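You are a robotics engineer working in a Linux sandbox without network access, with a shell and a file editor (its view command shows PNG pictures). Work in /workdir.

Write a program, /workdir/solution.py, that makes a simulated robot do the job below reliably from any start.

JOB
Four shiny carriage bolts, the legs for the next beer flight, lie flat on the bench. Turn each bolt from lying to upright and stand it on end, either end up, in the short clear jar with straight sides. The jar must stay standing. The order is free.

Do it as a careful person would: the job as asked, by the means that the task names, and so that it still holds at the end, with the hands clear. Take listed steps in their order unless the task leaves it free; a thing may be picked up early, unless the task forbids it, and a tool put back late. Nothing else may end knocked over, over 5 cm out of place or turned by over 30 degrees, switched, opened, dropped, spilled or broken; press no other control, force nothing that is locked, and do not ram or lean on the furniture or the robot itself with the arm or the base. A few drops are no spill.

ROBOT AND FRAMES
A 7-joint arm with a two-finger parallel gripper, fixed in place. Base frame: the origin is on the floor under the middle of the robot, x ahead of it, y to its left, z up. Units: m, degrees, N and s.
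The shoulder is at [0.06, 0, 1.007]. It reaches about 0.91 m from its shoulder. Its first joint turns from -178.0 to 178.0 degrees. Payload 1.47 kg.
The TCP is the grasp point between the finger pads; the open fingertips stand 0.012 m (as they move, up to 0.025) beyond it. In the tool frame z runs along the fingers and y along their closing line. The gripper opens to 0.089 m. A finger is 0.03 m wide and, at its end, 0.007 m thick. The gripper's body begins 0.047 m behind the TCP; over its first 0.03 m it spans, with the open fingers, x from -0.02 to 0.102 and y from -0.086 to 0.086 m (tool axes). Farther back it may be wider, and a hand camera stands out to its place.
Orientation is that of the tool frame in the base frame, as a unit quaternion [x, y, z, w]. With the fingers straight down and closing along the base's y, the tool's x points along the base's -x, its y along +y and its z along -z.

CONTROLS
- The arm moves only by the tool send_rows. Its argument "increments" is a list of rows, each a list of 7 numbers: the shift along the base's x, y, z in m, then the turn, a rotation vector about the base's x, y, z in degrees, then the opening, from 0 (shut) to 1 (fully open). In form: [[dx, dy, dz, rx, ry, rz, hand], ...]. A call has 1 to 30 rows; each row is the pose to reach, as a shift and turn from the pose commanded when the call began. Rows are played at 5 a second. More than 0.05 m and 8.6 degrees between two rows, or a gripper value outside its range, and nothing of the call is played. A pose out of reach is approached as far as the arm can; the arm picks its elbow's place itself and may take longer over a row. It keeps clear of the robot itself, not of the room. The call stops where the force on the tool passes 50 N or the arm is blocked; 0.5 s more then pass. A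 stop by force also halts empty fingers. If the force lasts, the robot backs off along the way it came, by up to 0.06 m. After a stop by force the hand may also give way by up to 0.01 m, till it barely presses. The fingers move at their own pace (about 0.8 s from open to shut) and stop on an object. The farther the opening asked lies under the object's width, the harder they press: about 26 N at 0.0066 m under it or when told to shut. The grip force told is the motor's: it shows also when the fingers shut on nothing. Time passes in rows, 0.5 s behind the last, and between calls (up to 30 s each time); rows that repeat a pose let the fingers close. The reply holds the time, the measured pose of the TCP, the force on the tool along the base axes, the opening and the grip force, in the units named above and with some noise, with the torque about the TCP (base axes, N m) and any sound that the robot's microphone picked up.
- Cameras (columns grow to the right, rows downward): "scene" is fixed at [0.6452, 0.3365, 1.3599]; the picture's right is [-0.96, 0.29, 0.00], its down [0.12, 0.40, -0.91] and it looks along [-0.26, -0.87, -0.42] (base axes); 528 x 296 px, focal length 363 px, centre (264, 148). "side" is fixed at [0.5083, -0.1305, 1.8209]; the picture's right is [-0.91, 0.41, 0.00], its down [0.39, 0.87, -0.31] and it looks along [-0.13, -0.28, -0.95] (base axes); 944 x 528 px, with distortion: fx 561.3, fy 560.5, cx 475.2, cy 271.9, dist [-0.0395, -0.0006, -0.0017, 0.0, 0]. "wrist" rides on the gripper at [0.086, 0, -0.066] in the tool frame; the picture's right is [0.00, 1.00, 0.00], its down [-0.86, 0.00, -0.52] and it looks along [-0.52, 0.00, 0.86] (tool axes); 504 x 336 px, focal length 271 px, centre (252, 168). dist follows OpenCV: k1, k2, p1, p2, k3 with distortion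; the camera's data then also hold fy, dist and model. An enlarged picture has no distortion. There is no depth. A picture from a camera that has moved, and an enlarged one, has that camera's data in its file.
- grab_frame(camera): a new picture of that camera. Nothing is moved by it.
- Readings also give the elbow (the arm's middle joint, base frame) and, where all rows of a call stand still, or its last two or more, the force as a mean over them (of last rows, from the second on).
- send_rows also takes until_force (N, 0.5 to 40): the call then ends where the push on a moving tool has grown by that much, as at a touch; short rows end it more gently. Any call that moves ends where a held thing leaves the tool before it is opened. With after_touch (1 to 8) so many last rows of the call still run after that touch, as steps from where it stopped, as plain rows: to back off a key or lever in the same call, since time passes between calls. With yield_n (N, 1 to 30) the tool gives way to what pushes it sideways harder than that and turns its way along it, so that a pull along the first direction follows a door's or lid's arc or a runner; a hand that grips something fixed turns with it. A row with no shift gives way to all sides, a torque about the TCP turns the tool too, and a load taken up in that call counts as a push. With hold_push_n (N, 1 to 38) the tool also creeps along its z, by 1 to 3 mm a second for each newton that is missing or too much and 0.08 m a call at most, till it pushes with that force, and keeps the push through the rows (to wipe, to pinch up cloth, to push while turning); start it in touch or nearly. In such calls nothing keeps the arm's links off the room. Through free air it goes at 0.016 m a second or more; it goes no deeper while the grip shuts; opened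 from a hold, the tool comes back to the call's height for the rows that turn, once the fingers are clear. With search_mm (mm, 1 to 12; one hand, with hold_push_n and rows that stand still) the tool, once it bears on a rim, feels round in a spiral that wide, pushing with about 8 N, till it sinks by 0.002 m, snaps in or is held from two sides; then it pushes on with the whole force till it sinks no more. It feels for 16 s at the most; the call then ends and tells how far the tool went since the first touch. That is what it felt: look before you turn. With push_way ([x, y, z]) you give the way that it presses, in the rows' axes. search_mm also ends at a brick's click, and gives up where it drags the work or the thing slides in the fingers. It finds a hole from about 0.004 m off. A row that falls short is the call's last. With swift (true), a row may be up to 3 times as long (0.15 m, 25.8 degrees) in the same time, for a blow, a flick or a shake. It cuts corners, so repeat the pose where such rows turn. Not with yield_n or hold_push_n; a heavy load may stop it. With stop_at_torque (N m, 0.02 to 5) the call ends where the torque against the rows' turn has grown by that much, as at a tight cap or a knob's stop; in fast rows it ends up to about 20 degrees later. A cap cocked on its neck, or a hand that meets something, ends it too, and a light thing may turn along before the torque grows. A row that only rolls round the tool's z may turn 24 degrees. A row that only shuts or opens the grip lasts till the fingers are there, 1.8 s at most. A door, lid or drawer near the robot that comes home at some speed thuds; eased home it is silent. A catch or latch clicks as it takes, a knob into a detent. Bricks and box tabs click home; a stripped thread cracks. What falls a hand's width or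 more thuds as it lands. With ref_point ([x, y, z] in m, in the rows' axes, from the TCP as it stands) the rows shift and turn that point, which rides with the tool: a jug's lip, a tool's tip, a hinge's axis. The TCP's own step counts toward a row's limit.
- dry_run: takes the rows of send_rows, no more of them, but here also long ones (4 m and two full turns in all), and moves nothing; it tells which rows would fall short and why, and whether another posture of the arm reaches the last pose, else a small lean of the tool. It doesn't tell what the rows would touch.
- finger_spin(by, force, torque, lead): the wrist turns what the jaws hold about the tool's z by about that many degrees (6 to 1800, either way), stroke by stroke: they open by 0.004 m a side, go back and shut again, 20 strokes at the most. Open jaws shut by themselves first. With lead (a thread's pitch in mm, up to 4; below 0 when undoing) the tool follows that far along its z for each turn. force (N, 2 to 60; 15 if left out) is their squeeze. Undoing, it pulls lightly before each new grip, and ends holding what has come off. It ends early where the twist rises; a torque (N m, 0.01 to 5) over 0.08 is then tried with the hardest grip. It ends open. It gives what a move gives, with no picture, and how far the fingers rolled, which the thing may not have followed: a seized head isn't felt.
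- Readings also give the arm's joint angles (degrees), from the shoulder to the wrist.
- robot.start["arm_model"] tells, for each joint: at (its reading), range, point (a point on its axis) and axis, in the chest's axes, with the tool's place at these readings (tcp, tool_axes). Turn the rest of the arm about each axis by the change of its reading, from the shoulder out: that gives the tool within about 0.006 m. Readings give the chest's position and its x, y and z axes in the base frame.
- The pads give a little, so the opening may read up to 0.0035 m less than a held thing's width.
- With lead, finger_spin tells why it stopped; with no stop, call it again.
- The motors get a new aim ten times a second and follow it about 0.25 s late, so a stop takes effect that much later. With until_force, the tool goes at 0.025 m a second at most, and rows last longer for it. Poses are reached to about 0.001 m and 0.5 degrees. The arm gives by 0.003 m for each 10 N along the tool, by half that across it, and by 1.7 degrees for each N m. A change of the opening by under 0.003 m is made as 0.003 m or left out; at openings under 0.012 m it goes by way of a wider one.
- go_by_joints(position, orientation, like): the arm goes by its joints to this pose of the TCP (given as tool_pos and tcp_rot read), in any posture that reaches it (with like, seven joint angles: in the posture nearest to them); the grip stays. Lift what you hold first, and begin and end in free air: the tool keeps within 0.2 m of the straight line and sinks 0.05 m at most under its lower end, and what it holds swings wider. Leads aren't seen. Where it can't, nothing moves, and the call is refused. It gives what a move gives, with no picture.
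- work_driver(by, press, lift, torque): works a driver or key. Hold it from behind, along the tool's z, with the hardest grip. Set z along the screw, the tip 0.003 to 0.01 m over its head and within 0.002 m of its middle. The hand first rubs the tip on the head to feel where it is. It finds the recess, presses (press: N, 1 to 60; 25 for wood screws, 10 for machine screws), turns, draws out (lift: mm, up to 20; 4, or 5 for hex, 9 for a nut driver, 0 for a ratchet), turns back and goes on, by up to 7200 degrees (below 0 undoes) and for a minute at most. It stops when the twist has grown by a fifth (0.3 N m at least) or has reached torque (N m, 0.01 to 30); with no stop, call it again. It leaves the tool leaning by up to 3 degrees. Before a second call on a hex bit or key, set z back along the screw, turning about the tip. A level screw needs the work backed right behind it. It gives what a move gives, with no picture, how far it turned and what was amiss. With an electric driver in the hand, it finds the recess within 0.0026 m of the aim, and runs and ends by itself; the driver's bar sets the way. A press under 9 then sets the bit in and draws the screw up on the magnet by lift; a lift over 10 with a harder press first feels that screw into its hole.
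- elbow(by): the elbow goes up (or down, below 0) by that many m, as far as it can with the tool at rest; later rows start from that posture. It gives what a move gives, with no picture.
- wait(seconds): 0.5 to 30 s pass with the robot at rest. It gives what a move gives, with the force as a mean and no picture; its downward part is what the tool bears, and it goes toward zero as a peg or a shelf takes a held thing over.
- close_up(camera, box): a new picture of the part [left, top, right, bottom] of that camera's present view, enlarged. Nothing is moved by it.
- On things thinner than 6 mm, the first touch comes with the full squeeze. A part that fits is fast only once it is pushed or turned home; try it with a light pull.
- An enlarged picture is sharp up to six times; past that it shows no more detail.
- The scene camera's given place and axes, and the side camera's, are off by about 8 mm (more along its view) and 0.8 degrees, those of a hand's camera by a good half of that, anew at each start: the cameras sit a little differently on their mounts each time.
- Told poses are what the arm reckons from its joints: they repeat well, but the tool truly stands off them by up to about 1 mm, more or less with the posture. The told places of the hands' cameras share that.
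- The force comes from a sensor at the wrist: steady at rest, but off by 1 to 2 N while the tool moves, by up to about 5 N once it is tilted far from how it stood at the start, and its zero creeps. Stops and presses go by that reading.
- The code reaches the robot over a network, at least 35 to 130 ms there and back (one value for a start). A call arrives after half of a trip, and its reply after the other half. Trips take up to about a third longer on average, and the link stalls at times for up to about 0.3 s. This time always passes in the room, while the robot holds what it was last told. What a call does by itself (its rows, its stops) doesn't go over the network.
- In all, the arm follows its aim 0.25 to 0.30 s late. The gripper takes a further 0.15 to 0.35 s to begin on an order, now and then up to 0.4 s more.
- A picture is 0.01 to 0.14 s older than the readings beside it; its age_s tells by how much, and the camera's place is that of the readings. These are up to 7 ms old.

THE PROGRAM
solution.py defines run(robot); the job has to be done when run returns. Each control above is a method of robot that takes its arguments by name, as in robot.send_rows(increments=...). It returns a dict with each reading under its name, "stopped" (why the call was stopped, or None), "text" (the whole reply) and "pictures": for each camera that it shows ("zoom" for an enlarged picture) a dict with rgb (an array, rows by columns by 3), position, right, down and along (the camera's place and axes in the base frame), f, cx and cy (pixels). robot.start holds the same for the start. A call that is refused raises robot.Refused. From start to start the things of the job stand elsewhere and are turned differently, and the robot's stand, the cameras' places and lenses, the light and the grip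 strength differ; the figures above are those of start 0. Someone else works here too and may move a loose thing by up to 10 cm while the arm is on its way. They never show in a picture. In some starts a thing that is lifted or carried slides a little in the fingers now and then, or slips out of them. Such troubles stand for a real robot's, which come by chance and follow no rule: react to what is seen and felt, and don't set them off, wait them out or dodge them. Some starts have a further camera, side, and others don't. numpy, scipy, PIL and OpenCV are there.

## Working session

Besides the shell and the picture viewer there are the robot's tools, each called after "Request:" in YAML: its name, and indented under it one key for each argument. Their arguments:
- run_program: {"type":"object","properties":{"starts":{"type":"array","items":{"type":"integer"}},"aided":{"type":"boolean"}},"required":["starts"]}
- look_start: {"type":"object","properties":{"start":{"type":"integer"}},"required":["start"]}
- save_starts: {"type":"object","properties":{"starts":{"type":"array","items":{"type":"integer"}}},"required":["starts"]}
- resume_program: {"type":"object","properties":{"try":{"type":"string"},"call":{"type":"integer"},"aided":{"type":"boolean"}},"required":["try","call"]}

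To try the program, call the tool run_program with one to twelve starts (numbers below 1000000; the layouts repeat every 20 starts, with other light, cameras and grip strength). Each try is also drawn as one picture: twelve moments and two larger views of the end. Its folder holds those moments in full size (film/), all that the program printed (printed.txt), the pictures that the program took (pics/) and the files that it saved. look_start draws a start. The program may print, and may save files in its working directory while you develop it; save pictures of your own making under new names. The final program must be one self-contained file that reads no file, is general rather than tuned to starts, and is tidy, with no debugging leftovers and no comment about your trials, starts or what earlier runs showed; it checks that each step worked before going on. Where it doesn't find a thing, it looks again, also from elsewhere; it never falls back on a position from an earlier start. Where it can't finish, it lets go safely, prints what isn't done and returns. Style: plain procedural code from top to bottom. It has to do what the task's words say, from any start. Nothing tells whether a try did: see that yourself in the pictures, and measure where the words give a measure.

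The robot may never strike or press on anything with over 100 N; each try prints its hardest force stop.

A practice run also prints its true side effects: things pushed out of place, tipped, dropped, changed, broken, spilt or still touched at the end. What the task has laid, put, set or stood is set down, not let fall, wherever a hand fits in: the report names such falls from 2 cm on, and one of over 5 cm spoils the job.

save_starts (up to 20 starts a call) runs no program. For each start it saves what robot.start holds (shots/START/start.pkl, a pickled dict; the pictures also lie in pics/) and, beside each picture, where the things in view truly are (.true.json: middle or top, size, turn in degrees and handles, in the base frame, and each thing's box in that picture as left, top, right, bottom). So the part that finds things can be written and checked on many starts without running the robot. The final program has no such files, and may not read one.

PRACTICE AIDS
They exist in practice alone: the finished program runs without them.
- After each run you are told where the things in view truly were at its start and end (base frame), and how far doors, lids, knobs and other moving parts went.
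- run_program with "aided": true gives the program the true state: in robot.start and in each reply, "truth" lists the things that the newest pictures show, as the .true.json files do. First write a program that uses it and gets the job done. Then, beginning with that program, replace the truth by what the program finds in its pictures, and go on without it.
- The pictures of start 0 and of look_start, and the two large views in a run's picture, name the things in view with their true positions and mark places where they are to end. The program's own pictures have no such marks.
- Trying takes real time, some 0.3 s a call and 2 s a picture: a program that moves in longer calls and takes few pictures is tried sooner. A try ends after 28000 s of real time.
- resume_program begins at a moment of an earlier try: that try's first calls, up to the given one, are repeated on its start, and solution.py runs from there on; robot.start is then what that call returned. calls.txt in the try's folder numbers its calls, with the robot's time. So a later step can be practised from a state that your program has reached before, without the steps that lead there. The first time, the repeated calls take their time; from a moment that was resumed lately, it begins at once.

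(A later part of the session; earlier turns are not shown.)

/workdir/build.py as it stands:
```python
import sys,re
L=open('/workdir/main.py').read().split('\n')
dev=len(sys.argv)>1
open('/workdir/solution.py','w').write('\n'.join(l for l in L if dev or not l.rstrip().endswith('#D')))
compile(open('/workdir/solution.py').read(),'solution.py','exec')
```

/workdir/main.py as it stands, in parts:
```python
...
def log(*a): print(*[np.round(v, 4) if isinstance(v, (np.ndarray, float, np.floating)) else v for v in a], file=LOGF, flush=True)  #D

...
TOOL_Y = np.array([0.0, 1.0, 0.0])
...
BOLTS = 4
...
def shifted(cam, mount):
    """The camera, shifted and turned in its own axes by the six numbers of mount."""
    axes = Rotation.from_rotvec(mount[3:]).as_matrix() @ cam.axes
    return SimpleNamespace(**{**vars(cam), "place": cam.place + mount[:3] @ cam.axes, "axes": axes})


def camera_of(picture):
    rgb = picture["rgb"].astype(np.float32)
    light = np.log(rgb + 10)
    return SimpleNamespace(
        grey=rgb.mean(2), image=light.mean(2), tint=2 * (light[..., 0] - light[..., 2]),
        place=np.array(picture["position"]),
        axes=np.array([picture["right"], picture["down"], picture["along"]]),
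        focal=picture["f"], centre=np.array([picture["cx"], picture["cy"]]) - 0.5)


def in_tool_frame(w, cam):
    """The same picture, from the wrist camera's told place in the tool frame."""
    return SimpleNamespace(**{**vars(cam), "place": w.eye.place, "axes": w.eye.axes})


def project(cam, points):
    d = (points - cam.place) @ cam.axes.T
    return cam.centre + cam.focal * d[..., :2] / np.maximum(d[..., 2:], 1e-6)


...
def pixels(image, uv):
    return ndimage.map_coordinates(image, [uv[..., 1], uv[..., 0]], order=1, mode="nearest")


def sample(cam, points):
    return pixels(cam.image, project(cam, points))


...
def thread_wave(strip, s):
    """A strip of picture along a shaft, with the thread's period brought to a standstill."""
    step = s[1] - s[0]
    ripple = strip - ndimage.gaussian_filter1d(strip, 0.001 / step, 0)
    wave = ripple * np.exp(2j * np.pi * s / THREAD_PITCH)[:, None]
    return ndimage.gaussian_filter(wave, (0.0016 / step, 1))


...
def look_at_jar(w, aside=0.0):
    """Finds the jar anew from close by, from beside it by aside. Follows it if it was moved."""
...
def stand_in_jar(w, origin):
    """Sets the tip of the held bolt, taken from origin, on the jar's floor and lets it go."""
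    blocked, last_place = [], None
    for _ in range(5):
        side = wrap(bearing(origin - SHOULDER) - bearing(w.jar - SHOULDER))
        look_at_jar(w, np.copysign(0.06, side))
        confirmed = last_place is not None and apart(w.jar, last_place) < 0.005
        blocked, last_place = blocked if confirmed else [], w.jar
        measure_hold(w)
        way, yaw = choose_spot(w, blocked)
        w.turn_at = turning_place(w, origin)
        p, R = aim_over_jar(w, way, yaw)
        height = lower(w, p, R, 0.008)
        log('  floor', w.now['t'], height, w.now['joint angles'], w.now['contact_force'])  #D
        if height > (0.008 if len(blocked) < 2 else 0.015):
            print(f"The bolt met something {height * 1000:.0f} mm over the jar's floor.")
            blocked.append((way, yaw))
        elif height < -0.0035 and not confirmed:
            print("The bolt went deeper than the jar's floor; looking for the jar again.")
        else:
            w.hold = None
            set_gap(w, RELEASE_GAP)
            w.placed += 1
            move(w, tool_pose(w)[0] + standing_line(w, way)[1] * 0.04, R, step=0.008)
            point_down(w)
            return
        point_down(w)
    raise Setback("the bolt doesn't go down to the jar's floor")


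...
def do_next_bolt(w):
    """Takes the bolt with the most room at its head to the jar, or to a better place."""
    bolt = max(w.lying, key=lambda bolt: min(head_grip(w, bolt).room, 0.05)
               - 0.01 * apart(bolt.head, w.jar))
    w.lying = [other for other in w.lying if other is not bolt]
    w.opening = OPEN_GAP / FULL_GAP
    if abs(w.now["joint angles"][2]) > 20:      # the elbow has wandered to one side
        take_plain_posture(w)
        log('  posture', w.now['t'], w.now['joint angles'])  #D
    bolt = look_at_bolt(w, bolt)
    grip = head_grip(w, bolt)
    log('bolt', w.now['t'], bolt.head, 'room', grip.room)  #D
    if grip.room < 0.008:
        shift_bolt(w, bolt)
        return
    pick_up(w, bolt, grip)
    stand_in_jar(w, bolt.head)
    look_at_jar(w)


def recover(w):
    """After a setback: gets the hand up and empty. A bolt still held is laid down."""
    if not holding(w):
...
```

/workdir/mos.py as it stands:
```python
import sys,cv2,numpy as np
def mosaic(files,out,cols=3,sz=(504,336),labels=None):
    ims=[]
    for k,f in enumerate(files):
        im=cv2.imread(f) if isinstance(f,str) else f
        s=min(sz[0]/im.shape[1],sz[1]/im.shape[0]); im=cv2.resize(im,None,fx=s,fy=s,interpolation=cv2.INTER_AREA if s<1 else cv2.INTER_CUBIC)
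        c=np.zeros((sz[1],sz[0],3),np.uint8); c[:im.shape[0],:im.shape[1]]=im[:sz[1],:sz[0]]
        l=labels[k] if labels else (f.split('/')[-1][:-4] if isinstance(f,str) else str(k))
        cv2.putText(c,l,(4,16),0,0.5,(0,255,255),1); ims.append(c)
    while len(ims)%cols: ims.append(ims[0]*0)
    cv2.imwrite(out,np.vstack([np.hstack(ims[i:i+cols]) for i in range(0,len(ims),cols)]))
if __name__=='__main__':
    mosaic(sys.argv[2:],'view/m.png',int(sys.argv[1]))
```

Request:
resume_program:
  try: "015_start57"
  call: 48
  aided: true

```text
start 57: the program crashed; ended at 77 s after 25 calls; force stops 0; side effects: spare bolt is still touched; picture: runs/017_start57/film.png
truly, at the start (base frame, m): new carriage bolt middle [0.602, -0.249, 0.868], turned -135.0 degrees; finish jar middle [0.476, -0.402, 0.902], turned 160.0 degrees; new carriage bolt middle [0.518, -0.334, 0.868], turned -135.0 degrees; new carriage bolt middle [0.334, -0.517, 0.868], turned -135.0 degrees; new carriage bolt middle [0.249, -0.602, 0.868], turned -135.0 degrees
truly, at the end (base frame, m): new carriage bolt middle [0.602, -0.249, 0.868], turned -135.0 degrees; finish jar middle [0.476, -0.402, 0.902], turned 160.0 degrees; new carriage bolt middle [0.518, -0.334, 0.868], turned -135.0 degrees; new carriage bolt middle [0.474, -0.419, 0.922], turned -4.0 degrees; new carriage bolt middle [0.249, -0.602, 0.868], turned -135.0 degrees; second clamp stud middle [0.612, -0.619, 0.934], slid to 0.0 (shut 0.0, open 0.003); start button middle [0.454, -0.659, 0.926], slid to -0.0 (shut 0.0, open 0.003); second hold-down clamp middle [0.62, -0.627, 0.948], turned to 0.0 degrees (shut 0.0, open 90.0); router power switch middle [0.499, -0.703, 0.932], turned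 to 0.0 degrees (shut 0.0, open 90.0); stop button middle [0.412, -0.701, 0.935], slid to 0.0 (shut 0.0, open 0.005); program dial middle [0.46, -0.742, 0.932], turned to 0.0 degrees (shut 0.0, open 90.0); first hold-down clamp middle [0.868, -0.38, 0.948], turned to 0.0 degrees (shut 0.0, open 90.0)
truly, parts that move: start button slides from 0 (shut) to 3 (open) mm: -0 at the start, -0 to -0 on the way, -0 at the end; second hold-down clamp turns from 0 (shut) to 90 (open) degrees: 0 at the start, 0 to 0 on the way, 0 at the end; first hold-down clamp turns from 0 (shut) to 90 (open) degrees: 0 at the start, 0 to 0 on the way, 0 at the end; router power switch turns from 0 (shut) to 90 (open) degrees: 0 at the start, 0 to 0 on the way, 0 at the end; stop button slides from 0 (shut) to 5 (open) mm: 0 at the start, 0 to 0 on the way, 0 at the end; program dial turns from 0 (shut) to 90 (open) degrees: 0 at the start, 0 to 0 on the way, 0 at the end; second clamp stud slides from 0 (shut) to 3 (open) mm: 0 at the start, 0 to 0 on the way, 0 at the end
start 67.0 [0.4736, -0.4099, 1.1135] 0.0213 [1.7, -0.5, -0.3] [0.1, 0.18, -0.17]
   slid 0.0072 head [-0.0043 -0.0001  0.0169] axis [0.772 0.066 0.632] centre [ 0.4699 -0.4173  1.0507]
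    {'name': 'new carriage bolt', 'centre': [0.47, -0.418, 1.052], 'yaw': -3.0, 'tilt': 7, 'foot_top_z': [0.994, 1.11]}
z 69.2 [0.473, -0.4104, 1.0597] 0.0213 [1.9, -0.4, 0.1] [0.12, 0.18, -0.21]
   slid 0.0001 head [-0.0044 -0.0002  0.017 ] axis [0.773 0.068 0.631] centre [ 0.4692 -0.4179  0.9969]
    {'name': 'new carriage bolt', 'centre': [0.47, -0.418, 0.998], 'yaw': -3.0, 'tilt': 7, 'foot_top_z': [0.941, 1.056]}
    {'name': 'new carriage bolt', 'centre': [0.47, -0.418, 0.999], 'yaw': -3.0, 'tilt': 7, 'foot_top_z': [0.941, 1.056]}
z 70.9 [0.474, -0.4096, 1.0205] 0.0213 [1.9, -0.3, -0.1] [0.1, 0.19, -0.2]
   slid 0.0003 head [-0.0041 -0.0009  0.0167] axis [0.769 0.076 0.635] centre [ 0.47   -0.4169  0.9577]
    {'name': 'new carriage bolt', 'centre': [0.471, -0.417, 0.959], 'yaw': -3.0, 'tilt': 7, 'foot_top_z': [0.901, 1.017]}
z 72.7 [0.4737, -0.4098, 0.9949] 0.0213 [1.8, -0.5, 0.0] [0.12, 0.17, -0.19]
   slid 0.0061 head [-0.005   0.0002  0.0178] axis [0.77  0.121 0.627] centre [ 0.4728 -0.4191  0.9319]
    {'name': 'new carriage bolt', 'centre': [0.474, -0.419, 0.933], 'yaw': -4.0, 'tilt': 7, 'foot_top_z': [0.875, 0.991]}
z 74.3 [0.4735, -0.4098, 0.9867] 0.0213 [1.9, -0.5, -0.2] [0.11, 0.21, -0.2]
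   slid 0.0034 head [-0.0007  0.0005  0.0134] axis [0.712 0.119 0.692] centre [ 0.4732 -0.4177  0.9236]
    {'name': 'new carriage bolt', 'centre': [0.474, -0.419, 0.925], 'yaw': -4.0, 'tilt': 7, 'foot_top_z': [0.867, 0.983]}
touch 76.5 [0.4734, -0.41, 0.9837] 0.0213 [1.9, -0.6, 0.9] [0.1, 0.21, -0.21]
Traceback (most recent call last):
  File "solution.py", line 992, in run
    move(w,at_height(p,0.975),R,step=0.0015,touch=2.5); show(w,'touch')
                                                        ~~~~^^^^^^^^^^^
  File "solution.py", line 971, in show
    d=measure_hold(w); p,R=tool_pose(w)
  File "solution.py", line 854, in measure_hold
    raise Setback("the bolt's thread can't be seen in the fingers")
<run_path>.Setback: the bolt's thread can't be seen in the fingers
```

```bash
cd /workdir && python3 build.py dev; P=runs/017_start57/pics; ls $P | grep zoom.png | tr '\n' ' '; python3 mos.py 2 $(ls $P/*zoom.png | tail -5 | head -4)
```

```text
063_zoom.png 067_zoom.png 071_zoom.png 075_zoom.png 079_zoom.png 083_zoom.png 084_zoom.png 
```

View /workdir/view/m.png

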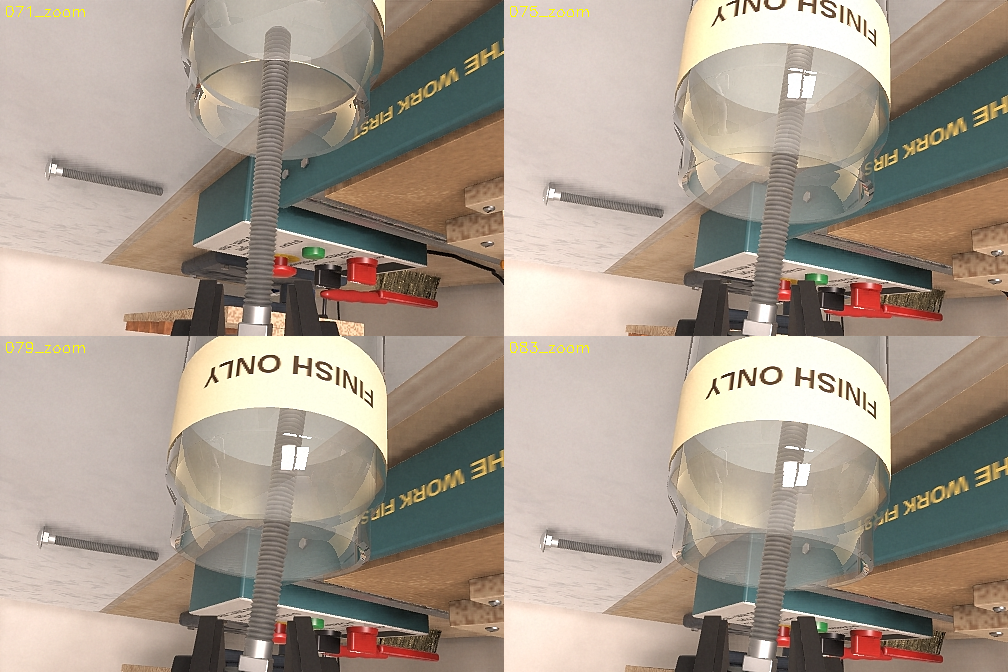

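```bash
cd /workdir && cp main.py main_v3.py && python3 - <<'E'
s=open('main.py').read()
s=s.replace('''        log('  floor', w.now['t'], height,''','''        _c = SimpleNamespace(**{**vars(camera_of(w.robot.start["pictures"]["wrist"])), "place": w.eye.place, "axes": w.eye.axes}); _uv = project(shifted(_c, w.mount), np.array([w.hold.head + s_ * w.hold.axis + t_ * TOOL_Y for s_ in (0.008, 0.08) for t_ in (-0.02, 0.02)])); _b = [int(v) for v in (*np.clip(_uv.min(0), 0, 300), *np.clip(_uv.max(0), 30, [504, 336]))]  #D
        import pickle; pickle.dump(dict(a=w.robot.close_up(camera="wrist", box=_b)["pictures"]["zoom"], b=w.robot.close_up(camera="wrist", box=[72, 0, 432, 240])["pictures"]["zoom"], hold=w.hold, mount=w.mount, eye=w.eye, height=height), open(f"touch{int(w.now['t']):03d}.pkl", "wb"))  #D
        log('  floor', w.now['t'], height,''')
s=s.replace('''    stand_in_jar(w, bolt.head)
    look_at_jar(w)
''','''    stand_in_jar(w, bolt.head)
    for aside in (0.0, 0.06, -0.06):
        look_at_jar(w, aside)
        if len(w.standing) >= min(w.placed, BOLTS):
            break
''')
open('main.py','w').write(s)
E
python3 build.py dev
```

```text
(no output)
```

Request:
run_program:
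  starts: [57,77,68,70,71,73,75,64]

```text
start 57: the program ran to its end; ended at 290 s after 163 calls; force stops 0; side effects: none; picture: runs/018_start57/film.png
truly, at the start (base frame, m): new carriage bolt middle [0.602, -0.249, 0.868], turned -135.0 degrees; finish jar middle [0.476, -0.402, 0.902], turned 160.0 degrees; new carriage bolt middle [0.518, -0.334, 0.868], turned -135.0 degrees; new carriage bolt middle [0.334, -0.517, 0.868], turned -135.0 degrees; new carriage bolt middle [0.249, -0.602, 0.868], turned -135.0 degrees
truly, at the end (base frame, m): new carriage bolt middle [0.472, -0.418, 0.922], turned -17.0 degrees; finish jar middle [0.476, -0.402, 0.902], turned 160.0 degrees; new carriage bolt middle [0.482, -0.387, 0.922], turned -15.0 degrees; new carriage bolt middle [0.492, -0.407, 0.922], turned -29.0 degrees; new carriage bolt middle [0.46, -0.397, 0.922], turned -5.0 degrees; start button middle [0.454, -0.659, 0.926], slid to -0.0 (shut 0.0, open 0.003); second hold-down clamp middle [0.62, -0.627, 0.948], turned to 0.0 degrees (shut 0.0, open 90.0); stop button middle [0.412, -0.701, 0.935], slid to 0.0 (shut 0.0, open 0.005); router power switch middle [0.499, -0.703, 0.932], turned to 0.0 degrees (shut 0.0, open 90.0); program dial middle [0.46, -0.742, 0.932], turned to 0.0 degrees (shut 0.0, open 90.0)
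truly, parts that move: start button slides from 0 (shut) to 3 (open) mm: -0 at the start, -0 to -0 on the way, -0 at the end; second hold-down clamp turns from 0 (shut) to 90 (open) degrees: 0 at the start, 0 to 0 on the way, 0 at the end; first hold-down clamp turns from 0 (shut) to 90 (open) degrees: 0 at the start, 0 to 0 on the way, 0 at the end; router power switch turns from 0 (shut) to 90 (open) degrees: 0 at the start, 0 to 0 on the way, 0 at the end; stop button slides from 0 (shut) to 5 (open) mm: 0 at the start, 0 to 0 on the way, 0 at the end; program dial turns from 0 (shut) to 90 (open) degrees: 0 at the start, 0 to 0 on the way, 0 at the end; top supply drawer slides from 0 (shut) to 360 (open) mm: 0 at the start, 0 to 0 on the way, 0 at the end; second clamp stud slides from 0 (shut) to 3 (open) mm: 0 at the start, 0 to 0 on the way, 0 at the end
Done: all four bolts stand in the jar.

start 77: the program ran to its end; ended at 281 s after 164 calls; force stops 0; side effects: none; picture: runs/018_start77/film.png
truly, at the start (base frame, m): new carriage bolt middle [0.602, -0.249, 0.868], turned -135.0 degrees; finish jar middle [0.476, -0.402, 0.902], turned 160.0 degrees; new carriage bolt middle [0.518, -0.334, 0.868], turned -135.0 degrees; new carriage bolt middle [0.334, -0.517, 0.868], turned -135.0 degrees; new carriage bolt middle [0.249, -0.602, 0.868], turned -135.0 degrees
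truly, at the end (base frame, m): new carriage bolt middle [0.461, -0.396, 0.922], turned 7.0 degrees; finish jar middle [0.476, -0.402, 0.902], turned 160.0 degrees; new carriage bolt middle [0.48, -0.386, 0.922], turned -27.0 degrees; new carriage bolt middle [0.471, -0.419, 0.922], turned -16.0 degrees; new carriage bolt middle [0.491, -0.408, 0.922], turned -37.0 degrees; start button middle [0.454, -0.659, 0.926], slid to -0.0 (shut 0.0, open 0.003); second hold-down clamp middle [0.62, -0.627, 0.948], turned to 0.0 degrees (shut 0.0, open 90.0); stop button middle [0.412, -0.701, 0.935], slid to 0.0 (shut 0.0, open 0.005); router power switch middle [0.499, -0.703, 0.932], turned to 0.0 degrees (shut 0.0, open 90.0); program dial middle [0.46, -0.742, 0.932], turned to 0.0 degrees (shut 0.0, open 90.0)
truly, parts that move: start button slides from 0 (shut) to 3 (open) mm: -0 at the start, -0 to -0 on the way, -0 at the end; stop button slides from 0 (shut) to 5 (open) mm: 0 at the start, 0 to 0 on the way, 0 at the end; second hold-down clamp turns from 0 (shut) to 90 (open) degrees: 0 at the start, 0 to 0 on the way, 0 at the end; router power switch turns from 0 (shut) to 90 (open) degrees: 0 at the start, 0 to 0 on the way, 0 at the end; first hold-down clamp turns from 0 (shut) to 90 (open) degrees: 0 at the start, 0 to 0 on the way, 0 at the end; program dial turns from 0 (shut) to 90 (open) degrees: 0 at the start, 0 to 0 on the way, 0 at the end; collet nut turns from 0 (shut) to 360 (open) degrees: 0 at the start, 0 to 0 on the way, 0 at the end; router spindle slides from 0 (shut) to 67 (open) mm: 0 at the start, 0 to 0 on the way, 0 at the end
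Done: all four bolts stand in the jar.

start 68: the program ran to its end; ended at 337 s after 180 calls; force stops 0; side effects: none; picture: runs/018_start68/film.png
truly, at the start (base frame, m): new carriage bolt middle [0.602, -0.249, 0.868], turned -135.0 degrees; finish jar middle [0.305, -0.361, 0.902], turned -66.0 degrees; new carriage bolt middle [0.518, -0.334, 0.868], turned -135.0 degrees; new carriage bolt middle [0.334, -0.518, 0.868], turned -135.0 degrees; new carriage bolt middle [0.249, -0.602, 0.868], turned -135.0 degrees
truly, at the end (base frame, m): new carriage bolt middle [0.317, -0.372, 0.922], turned -64.0 degrees; finish jar middle [0.305, -0.361, 0.902], turned -66.0 degrees; new carriage bolt middle [0.295, -0.373, 0.922], turned -43.0 degrees; new carriage bolt middle [0.315, -0.348, 0.922], turned -44.0 degrees; new carriage bolt middle [0.293, -0.35, 0.922], turned -31.0 degrees; start button middle [0.454, -0.659, 0.926], slid to -0.0 (shut 0.0, open 0.003)
truly, parts that move: start button slides from 0 (shut) to 3 (open) mm: -0 at the start, -0 to -0 on the way, -0 at the end; second hold-down clamp turns from 0 (shut) to 90 (open) degrees: 0 at the start, 0 to 0 on the way, 0 at the end; first hold-down clamp turns from 0 (shut) to 90 (open) degrees: 0 at the start, 0 to 0 on the way, 0 at the end; router power switch turns from 0 (shut) to 90 (open) degrees: 0 at the start, 0 to 0 on the way, 0 at the end; stop button slides from 0 (shut) to 5 (open) mm: 0 at the start, 0 to 0 on the way, 0 at the end; program dial turns from 0 (shut) to 90 (open) degrees: 0 at the start, 0 to 0 on the way, 0 at the end; drill chuck turns from 0 (shut) to 360 (open) degrees: 0 at the start, 0 to 0 on the way, 0 at the end;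 drill switch turns from 0 (shut) to 90 (open) degrees: 0 at the start, 0 to 0 on the way, 0 at the end
Done: all four bolts stand in the jar.

start 70: the program ran to its end; ended at 330 s after 178 calls; force stops 0; side effects: none; picture: runs/018_start70/film.png
truly, at the start (base frame, m): new carriage bolt middle [0.638, -0.213, 0.868], turned -135.0 degrees; finish jar middle [0.421, -0.307, 0.902], turned -123.0 degrees; new carriage bolt middle [0.553, -0.298, 0.868], turned -135.0 degrees; new carriage bolt middle [0.369, -0.482, 0.868], turned -135.0 degrees; new carriage bolt middle [0.284, -0.567, 0.868], turned -135.0 degrees
truly, at the end (base frame, m): new carriage bolt middle [0.415, -0.322, 0.922], turned -25.0 degrees; finish jar middle [0.421, -0.307, 0.902], turned -123.0 degrees; new carriage bolt middle [0.424, -0.29, 0.922], turned 5.0 degrees; new carriage bolt middle [0.437, -0.306, 0.921], turned -36.0 degrees; new carriage bolt middle [0.405, -0.305, 0.922], turned 12.0 degrees; start button middle [0.489, -0.624, 0.926], slid to -0.0 (shut 0.0, open 0.003); stop button middle [0.447, -0.666, 0.935], slid to 0.0 (shut 0.0, open 0.005)
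truly, parts that move: start button slides from 0 (shut) to 3 (open) mm: -0 at the start, -0 to -0 on the way, -0 at the end; stop button slides from 0 (shut) to 5 (open) mm: 0 at the start, 0 to 0 on the way, 0 at the end; router power switch turns from 0 (shut) to 90 (open) degrees: 0 at the start, 0 to 0 on the way, 0 at the end; program dial turns from 0 (shut) to 90 (open) degrees: 0 at the start, 0 to 0 on the way, 0 at the end; second hold-down clamp turns from 0 (shut) to 90 (open) degrees: 0 at the start, 0 to 0 on the way, 0 at the end; first hold-down clamp turns from 0 (shut) to 90 (open) degrees: 0 at the start, 0 to 0 on the way, 0 at the end; second clamp stud slides from 0 (shut) to 3 (open) mm: 0 at the start, 0 to 0 on the way, 0 at the end
Done: all four bolts stand in the jar.

start 71: the program ran to its end; ended at 337 s after 185 calls; force stops 0; side effects: none; picture: runs/018_start71/film.png
truly, at the start (base frame, m): new carriage bolt middle [0.638, -0.213, 0.868], turned -135.0 degrees; finish jar middle [0.209, -0.413, 0.902], turned 98.0 degrees; new carriage bolt middle [0.553, -0.298, 0.868], turned -135.0 degrees; new carriage bolt middle [0.369, -0.482, 0.868], turned -135.0 degrees; new carriage bolt middle [0.284, -0.567, 0.868], turned -135.0 degrees
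truly, at the end (base frame, m): new carriage bolt middle [0.219, -0.427, 0.922], turned -67.0 degrees; finish jar middle [0.209, -0.413, 0.902], turned 98.0 degrees; new carriage bolt middle [0.196, -0.422, 0.922], turned -57.0 degrees; new carriage bolt middle [0.2, -0.4, 0.922], turned -36.0 degrees; new carriage bolt middle [0.224, -0.406, 0.922], turned -47.0 degrees; stop button middle [0.447, -0.666, 0.935], slid to 0.0 (shut 0.0, open 0.005); start button middle [0.489, -0.624, 0.926], slid to -0.0 (shut 0.0, open 0.003)
truly, parts that move: start button slides from 0 (shut) to 3 (open) mm: -0 at the start, -0 to -0 on the way, -0 at the end; second hold-down clamp turns from 0 (shut) to 90 (open) degrees: 0 at the start, 0 to 0 on the way, 0 at the end; stop button slides from 0 (shut) to 5 (open) mm: 0 at the start, 0 to 0 on the way, 0 at the end; router power switch turns from 0 (shut) to 90 (open) degrees: 0 at the start, 0 to 0 on the way, 0 at the end; program dial turns from 0 (shut) to 90 (open) degrees: 0 at the start, 0 to 0 on the way, 0 at the end; top supply drawer slides from 0 (shut) to 360 (open) mm: 0 at the start, 0 to 0 on the way, 0 at the end; drill chuck turns from 0 (shut) to 360 (open) degrees: 0 at the start, 0 to 0 on the way, 0 at the end; drill switch turns from 0 (shut) to 90 (open) degrees: 0 at the start, 0 to 0 on the way, 0 at the end
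Done: all four bolts stand in the jar.

start 73: the program ran to its end; ended at 289 s after 165 calls; force stops 0; side effects: none; picture: runs/018_start73/film.png
truly, at the start (base frame, m): new carriage bolt middle [0.673, -0.178, 0.868], turned -135.0 degrees; finish jar middle [0.247, -0.358, 0.902], turned -114.0 degrees; new carriage bolt middle [0.588, -0.263, 0.868], turned -135.0 degrees; new carriage bolt middle [0.404, -0.447, 0.868], turned -135.0 degrees; new carriage bolt middle [0.32, -0.532, 0.868], turned -135.0 degrees
truly, at the end (base frame, m): new carriage bolt middle [0.256, -0.37, 0.921], turned -51.0 degrees; finish jar middle [0.247, -0.358, 0.902], turned -114.0 degrees; new carriage bolt middle [0.234, -0.369, 0.922], turned -52.0 degrees; new carriage bolt middle [0.26, -0.348, 0.922], turned -53.0 degrees; new carriage bolt middle [0.236, -0.346, 0.922], turned -44.0 degrees
truly, parts that move: start button slides from 0 (shut) to 3 (open) mm: -0 at the start, -0 to -0 on the way, -0 at the end; stop button slides from 0 (shut) to 5 (open) mm: 0 at the start, 0 to 0 on the way, 0 at the end; router power switch turns from 0 (shut) to 90 (open) degrees: 0 at the start, 0 to 0 on the way, 0 at the end; program dial turns from 0 (shut) to 90 (open) degrees: 0 at the start, 0 to 0 on the way, 0 at the end; second hold-down clamp turns from 0 (shut) to 90 (open) degrees: 0 at the start, 0 to 0 on the way, 0 at the end; inner cupboard door turns from 0 (shut) to 100 (open) degrees: 0 at the start, 0 to 0 on the way, 0 at the end
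Done: all four bolts stand in the jar.

start 75: the program ran to its end; ended at 297 s after 171 calls; force stops 0; side effects: none; picture: runs/018_start75/film.png
truly, at the start (base frame, m): new carriage bolt middle [0.638, -0.143, 0.868], turned -135.0 degrees; finish jar middle [0.332, -0.206, 0.902], turned -6.0 degrees; new carriage bolt middle [0.553, -0.228, 0.868], turned -135.0 degrees; new carriage bolt middle [0.369, -0.411, 0.868], turned -135.0 degrees; new carriage bolt middle [0.284, -0.496, 0.868], turned -135.0 degrees; start button middle [0.489, -0.553, 0.926], slid to -0.0 (shut 0.0, open 0.003); stop button middle [0.447, -0.595, 0.935], slid to 0.0 (shut 0.0, open 0.005); router power switch middle [0.534, -0.597, 0.932], turned to 0.0 degrees (shut 0.0, open 90.0); program dial middle [0.496, -0.636, 0.932], turned to 0.0 degrees (shut 0.0, open 90.0)
truly, at the end (base frame, m): new carriage bolt middle [0.344, -0.216, 0.922], turned -53.0 degrees; finish jar middle [0.332, -0.206, 0.902], turned -6.0 degrees; new carriage bolt middle [0.323, -0.22, 0.922], turned -32.0 degrees; new carriage bolt middle [0.315, -0.201, 0.922], turned -14.0 degrees; new carriage bolt middle [0.339, -0.193, 0.921], turned -33.0 degrees
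truly, parts that move: start button slides from 0 (shut) to 3 (open) mm: -0 at the start, -0 to -0 on the way, -0 at the end; stop button slides from 0 (shut) to 5 (open) mm: 0 at the start, 0 to 0 on the way, 0 at the end; router power switch turns from 0 (shut) to 90 (open) degrees: 0 at the start, 0 to 0 on the way, 0 at the end; program dial turns from 0 (shut) to 90 (open) degrees: 0 at the start, 0 to 0 on the way, 0 at the end; second hold-down clamp turns from 0 (shut) to 90 (open) degrees: 0 at the start, 0 to 0 on the way, 0 at the end; inner cupboard door turns from 0 (shut) to 100 (open) degrees: 0 at the start, 0 to 0 on the way, 0 at the end
Done: all four bolts stand in the jar.

start 64: the program ran to its end; ended at 292 s after 163 calls; force stops 0; side effects: none; picture: runs/018_start64/film.png
truly, at the start (base frame, m): new carriage bolt middle [0.638, -0.213, 0.868], turned -135.0 degrees; finish jar middle [0.489, -0.431, 0.902], turned -135.0 degrees; new carriage bolt middle [0.553, -0.298, 0.868], turned -135.0 degrees; new carriage bolt middle [0.369, -0.482, 0.868], turned -135.0 degrees; new carriage bolt middle [0.284, -0.567, 0.868], turned -135.0 degrees
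truly, at the end (base frame, m): new carriage bolt middle [0.495, -0.415, 0.922], turned -14.0 degrees; finish jar middle [0.489, -0.431, 0.902], turned -135.0 degrees; new carriage bolt middle [0.474, -0.425, 0.922], turned 3.0 degrees; new carriage bolt middle [0.486, -0.447, 0.922], turned -14.0 degrees; new carriage bolt middle [0.506, -0.434, 0.922], turned -23.0 degrees; start button middle [0.489, -0.624, 0.926], slid to -0.0 (shut 0.0, open 0.003); stop button middle [0.447, -0.666, 0.935], slid to 0.0 (shut 0.0, open 0.005); second hold-down clamp middle [0.656, -0.592, 0.948], turned to 0.0 degrees (shut 0.0, open 90.0); router power switch middle [0.534, -0.668, 0.932], turned to 0.0 degrees (shut 0.0, open 90.0); program dial middle [0.496, -0.706, 0.932], turned to 0.0 degrees (shut 0.0, open 90.0)
truly, parts that move: start button slides from 0 (shut) to 3 (open) mm: -0 at the start, -0 to -0 on the way, -0 at the end; stop button slides from 0 (shut) to 5 (open) mm: 0 at the start, 0 to 0 on the way, 0 at the end; router power switch turns from 0 (shut) to 90 (open) degrees: 0 at the start, 0 to 0 on the way, 0 at the end; second hold-down clamp turns from 0 (shut) to 90 (open) degrees: 0 at the start, 0 to 0 on the way, 0 at the end; program dial turns from 0 (shut) to 90 (open) degrees: 0 at the start, 0 to 0 on the way, 0 at the end; router spindle slides from 0 (shut) to 67 (open) mm: 0 at the start, 0 to 0 on the way, 0 at the end; first hold-down clamp turns from 0 (shut) to 90 (open) degrees: 0 at the start, 0 to 0 on the way, 0 at the end; inner cupboard door turns from 0 (shut) to 100 (open) degrees: 0 at the start, 0 to 0 on the way, 0 at the end
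Done: all four bolts stand in the jar.
```

```bash
cd /workdir && cat > t13.py <<'E'
from t11 import *
import cv2
F=sorted(glob.glob('runs/018_*/touch*.pkl'))
D=[pickle.load(open(f,'rb')) for f in F]
def cam_of(d,k='a'):
    return m.shifted(m.in_tool_frame(NS(eye=d['eye']),m.camera_of(d[k])),d['mount'])
if __name__=='__main__':
    print(len(F))
    rows=[]
    for d in D:
        cam=cam_of(d); h=d['hold']
        s,t=np.arange(0.006,0.085,0.00025),np.arange(-0.014,0.0141,0.00025)
        strip=m.pixels(cam.grey,m.project(cam,h.head+s[:,None,None]*h.axis+t[:,None]*m.TOOL_Y))
        rows.append(np.clip(strip,0,255).astype(np.uint8))
    n=11
    while len(rows)%n: rows.append(rows[0]*0)
    Image.fromarray(np.vstack([np.hstack(rows[i:i+n]) for i in range(0,len(rows),n)])).save('view/m.png')
E
python3 t13.py; grep -h "held angle" runs/018_start57/log.txt
```

```text
32
    held angle 68.7 depth 0.0 y 0.0003 0.012 tone 0.93
    held angle 63.8 depth -0.0006 y -0.0 0.014 tone 0.95
    held angle 63.9 depth 0.0001 y -0.001 0.03 tone 0.95
    held angle 69.2 depth 0.0007 y 0.0 0.01 tone 0.91
    held angle 67.7 depth -0.0012 y 0.0 0.01 tone 0.95
    held angle 67.9 depth 0.0002 y -0.0001 0.016 tone 0.95
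    held angle 68.9 depth 0.0004 y 0.0001 0.012 tone 0.92
    held angle 66.9 depth -0.0012 y 0.0001 0.012 tone 0.96
    held angle 66.9 depth 0.0 y -0.0001 0.016 tone 0.96
    held angle 68.9 depth 0.0004 y 0.0001 0.016 tone 0.92
    held angle 64.5 depth -0.0006 y -0.0003 0.026 tone 0.93
    held angle 64.4 depth -0.0002 y -0.0003 0.018 tone 0.94
```

View /workdir/view/m.png

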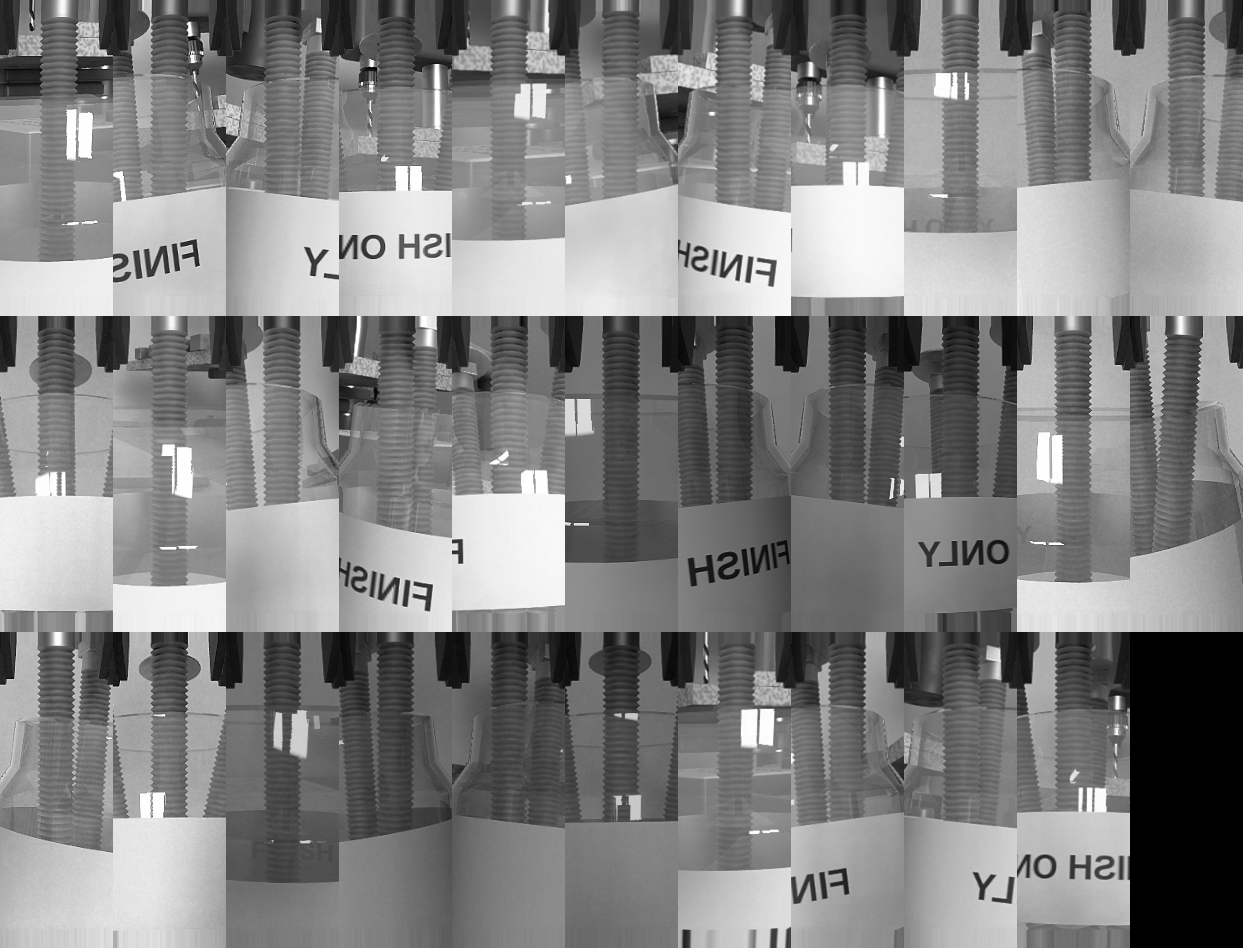

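```bash
cd /workdir && cat > t14.py <<'E'
from t13 import *
def hover(f,d):
    run=os.path.dirname(f)
    Z=sorted(glob.glob(run+'/pics/*zoom.json'))
    for i,z in enumerate(Z):
        j=json.load(open(z))
        if np.allclose(j['position'],d['a']['position'],atol=3e-4) and abs(j['f']-d['a']['f'])<1e-6:
            return pic(Z[i-1].replace('.json','.png'))
s,t=np.arange(0.012,0.046,0.0002),np.arange(-0.0056,0.00561,0.0002)
def wave(cam,h,slope=0,off=0):
    pts=h.head+s[:,None,None]*(h.axis+slope*m.TOOL_Y)+(t[:,None]+off)*m.TOOL_Y
    W=m.thread_wave(m.sample(cam,pts),s)
    return W/ (np.sqrt((np.abs(W)**2).mean(1,keepdims=True))+1e-4)
def cmp(c0,c1,h):
    A=wave(c0,h); sl=np.arange(-0.12,0.121,0.004)
    C=np.array([(wave(c1,h,k)*A.conj()).mean() for k in sl]); i=np.abs(C).argmax()
    return sl[i],abs(C[i]),np.degrees(np.angle(C[i])),C[len(sl)//2]
if __name__=='__main__':
  for f,d in zip(F,D):
    d['h']=hover(f,d)
    r=cmp(cam_of(d,'h'),cam_of(d,'b'),d['hold'])
    print(f[5:],'slope %.3f corr %.2f phase %.0f  real0 %.2f'%(r[0],r[1],r[2],r[3].real), 'height %.4f'%d['height'])
  d=dict(D[0]); d['h']=pic('runs/017_start57/pics/063_zoom.png'); d['mount']=np.array([-1.5997,1.4182,-3.2062,-5.4758,-0.7068,10.0325])/1000
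  d['hold']=NS(head=np.array([-0.0043,-0.0001,0.0169]),axis=np.array([0.772,0.066,0.632]))
  for k in (67,71,75,79,83):
    d['b']=pic(f'runs/017_start57/pics/0{k}_zoom.png'); r=cmp(cam_of(d,'h'),cam_of(d,'b'),d['hold']); print(k,'slope %.3f corr %.2f phase %.0f  real0 %.2f'%(r[0],r[1],r[2],r[3].real))
E
python3 t14.py
python3 - <<'E'
import glob,re
for f in sorted(glob.glob('/workdir/runs/01[1258]_*/log.txt')):
    cur=[]
    for l in open(f):
        if 'held angle' in l: x=l.split(); cur.append((float(x[2]),float(x[7])))
        if l.startswith('  floor'):
            if len(cur)>3 or abs(cur[0][0]-69)>2 : print(f[14:26],cur)
            cur=[]
E
```

```text
018_start57/touch076.pkl slope -0.008 corr 0.64 phase -15  real0 0.61 height 0.0003
018_start57/touch139.pkl slope -0.004 corr 0.87 phase -3  real0 0.86 height -0.0002
018_start57/touch209.pkl slope 0.000 corr 0.83 phase -1  real0 0.83 height -0.0006
018_start57/touch270.pkl slope -0.008 corr 0.79 phase 5  real0 0.78 height -0.0002
018_start64/touch075.pkl slope 0.000 corr 0.81 phase -10  real0 0.80 height -0.0005
018_start64/touch141.pkl slope 0.000 corr 0.80 phase -3  real0 0.80 height -0.0024
018_start64/touch208.pkl slope 0.004 corr 0.76 phase -5  real0 0.75 height -0.0002
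018_start64/touch271.pkl slope -0.012 corr 0.82 phase 5  real0 0.81 height -0.0004
018_start68/touch076.pkl slope 0.000 corr 0.91 phase -21  real0 0.85 height -0.0003
018_start68/touch140.pkl slope 0.000 corr 0.90 phase -8  real0 0.89 height -0.0014
018_start68/touch208.pkl slope 0.000 corr 0.95 phase -9  real0 0.94 height 0.0003
018_start68/touch316.pkl slope 0.004 corr 0.81 phase -1  real0 0.81 height -0.0012
018_start70/touch075.pkl slope 0.000 corr 0.85 phase -7  real0 0.84 height -0.0011
018_start70/touch139.pkl slope 0.000 corr 0.92 phase -10  real0 0.90 height -0.0013
018_start70/touch204.pkl slope 0.000 corr 0.79 phase -5  real0 0.79 height -0.0016
018_start70/touch310.pkl slope -0.004 corr 0.85 phase 1  real0 0.85 height -0.0020
018_start71/touch081.pkl slope 0.000 corr 0.97 phase -9  real0 0.96 height -0.0004
018_start71/touch146.pkl slope 0.000 corr 0.95 phase -5  real0 0.95 height -0.0020
018_start71/touch211.pkl slope 0.000 corr 0.96 phase -0  real0 0.96 height -0.0021
018_start71/touch317.pkl slope 0.000 corr 0.84 phase 2  real0 0.84 height -0.0022
018_start73/touch081.pkl slope 0.000 corr 0.96 phase 2  real0 0.96 height -0.0011
018_start73/touch145.pkl slope -0.056 corr 0.72 phase -124  real0 -0.03 height -0.0015
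018_start73/touch208.pkl slope 0.000 corr 0.92 phase 30  real0 0.80 height -0.0014
018_start73/touch269.pkl slope 0.000 corr 0.91 phase 5  real0 0.91 height -0.0020
018_start75/touch082.pkl slope 0.000 corr 0.89 phase -7  real0 0.89 height -0.0018
018_start75/touch144.pkl slope 0.000 corr 0.95 phase -3  real0 0.95 height -0.0019
018_start75/touch209.pkl slope 0.000 corr 0.95 phase 6  real0 0.94 height -0.0020
018_start75/touch276.pkl slope -0.004 corr 0.93 phase 2  real0 0.92 height -0.0020
018_start77/touch074.pkl slope 0.000 corr 0.70 phase -13  real0 0.68 height -0.0020
018_start77/touch138.pkl slope 0.000 corr 0.93 phase -1  real0 0.93 height -0.0023
018_start77/touch199.pkl slope -0.016 corr 0.73 phase -2  real0 0.71 height -0.0016
018_start77/touch262.pkl slope -0.004 corr 0.83 phase 2  real0 0.83 height -0.0027
67 slope 0.016 corr 0.59 phase -6  real0 0.56
71 slope 0.000 corr 0.75 phase -3  real0 0.75
75 slope 0.048 corr 0.67 phase 123  real0 -0.45
79 slope 0.052 corr 0.67 phase 122  real0 -0.41
83 slope 0.052 corr 0.67 phase 119  real0 -0.44
011_start24/ [(64.1, -0.014), (57.9, -0.006), (57.6, -0.02)]
011_start46/ [(64.6, 0.01), (63.4, 0.01), (63.2, 0.014)]
011_start46/ [(63.4, -0.006), (63.4, 0.0), (63.3, 0.0)]
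012_start41/ [(64.0, 0.0), (62.9, 0.0), (62.9, 0.0)]
012_start41/ [(64.0, 0.006), (60.3, -0.004), (60.4, 0.0)]
012_start51/ [(56.9, 0.0), (55.0, -0.006), (55.1, -0.02)]
012_start52/ [(64.0, 0.01), (63.1, 0.012), (62.5, 0.016)]
012_start52/ [(63.9, 0.01), (63.2, 0.01), (63.4, 0.01)]
015_start62/ [(62.7, 0.006), (62.5, 0.006), (62.5, 0.006)]
015_start63/ [(65.2, 0.0), (63.1, 0.006), (63.0, 0.006)]
015_start63/ [(64.9, 0.0), (63.5, 0.0), (63.4, 0.0)]
015_start63/ [(63.9, 0.0), (62.2, 0.004), (62.2, 0.004)]
015_start63/ [(64.6, 0.0), (63.0, 0.0), (63.0, 0.0)]
018_start70/ [(65.1, 0.0), (60.4, -0.004), (60.1, -0.004)]
018_start70/ [(53.8, 0.008), (52.7, 0.016), (52.8, 0.018)]
018_start73/ [(58.5, -0.022), (52.5, -0.01), (52.5, -0.008)]
018_start75/ [(63.5, 0.008), (62.3, 0.012), (62.4, 0.014)]
```

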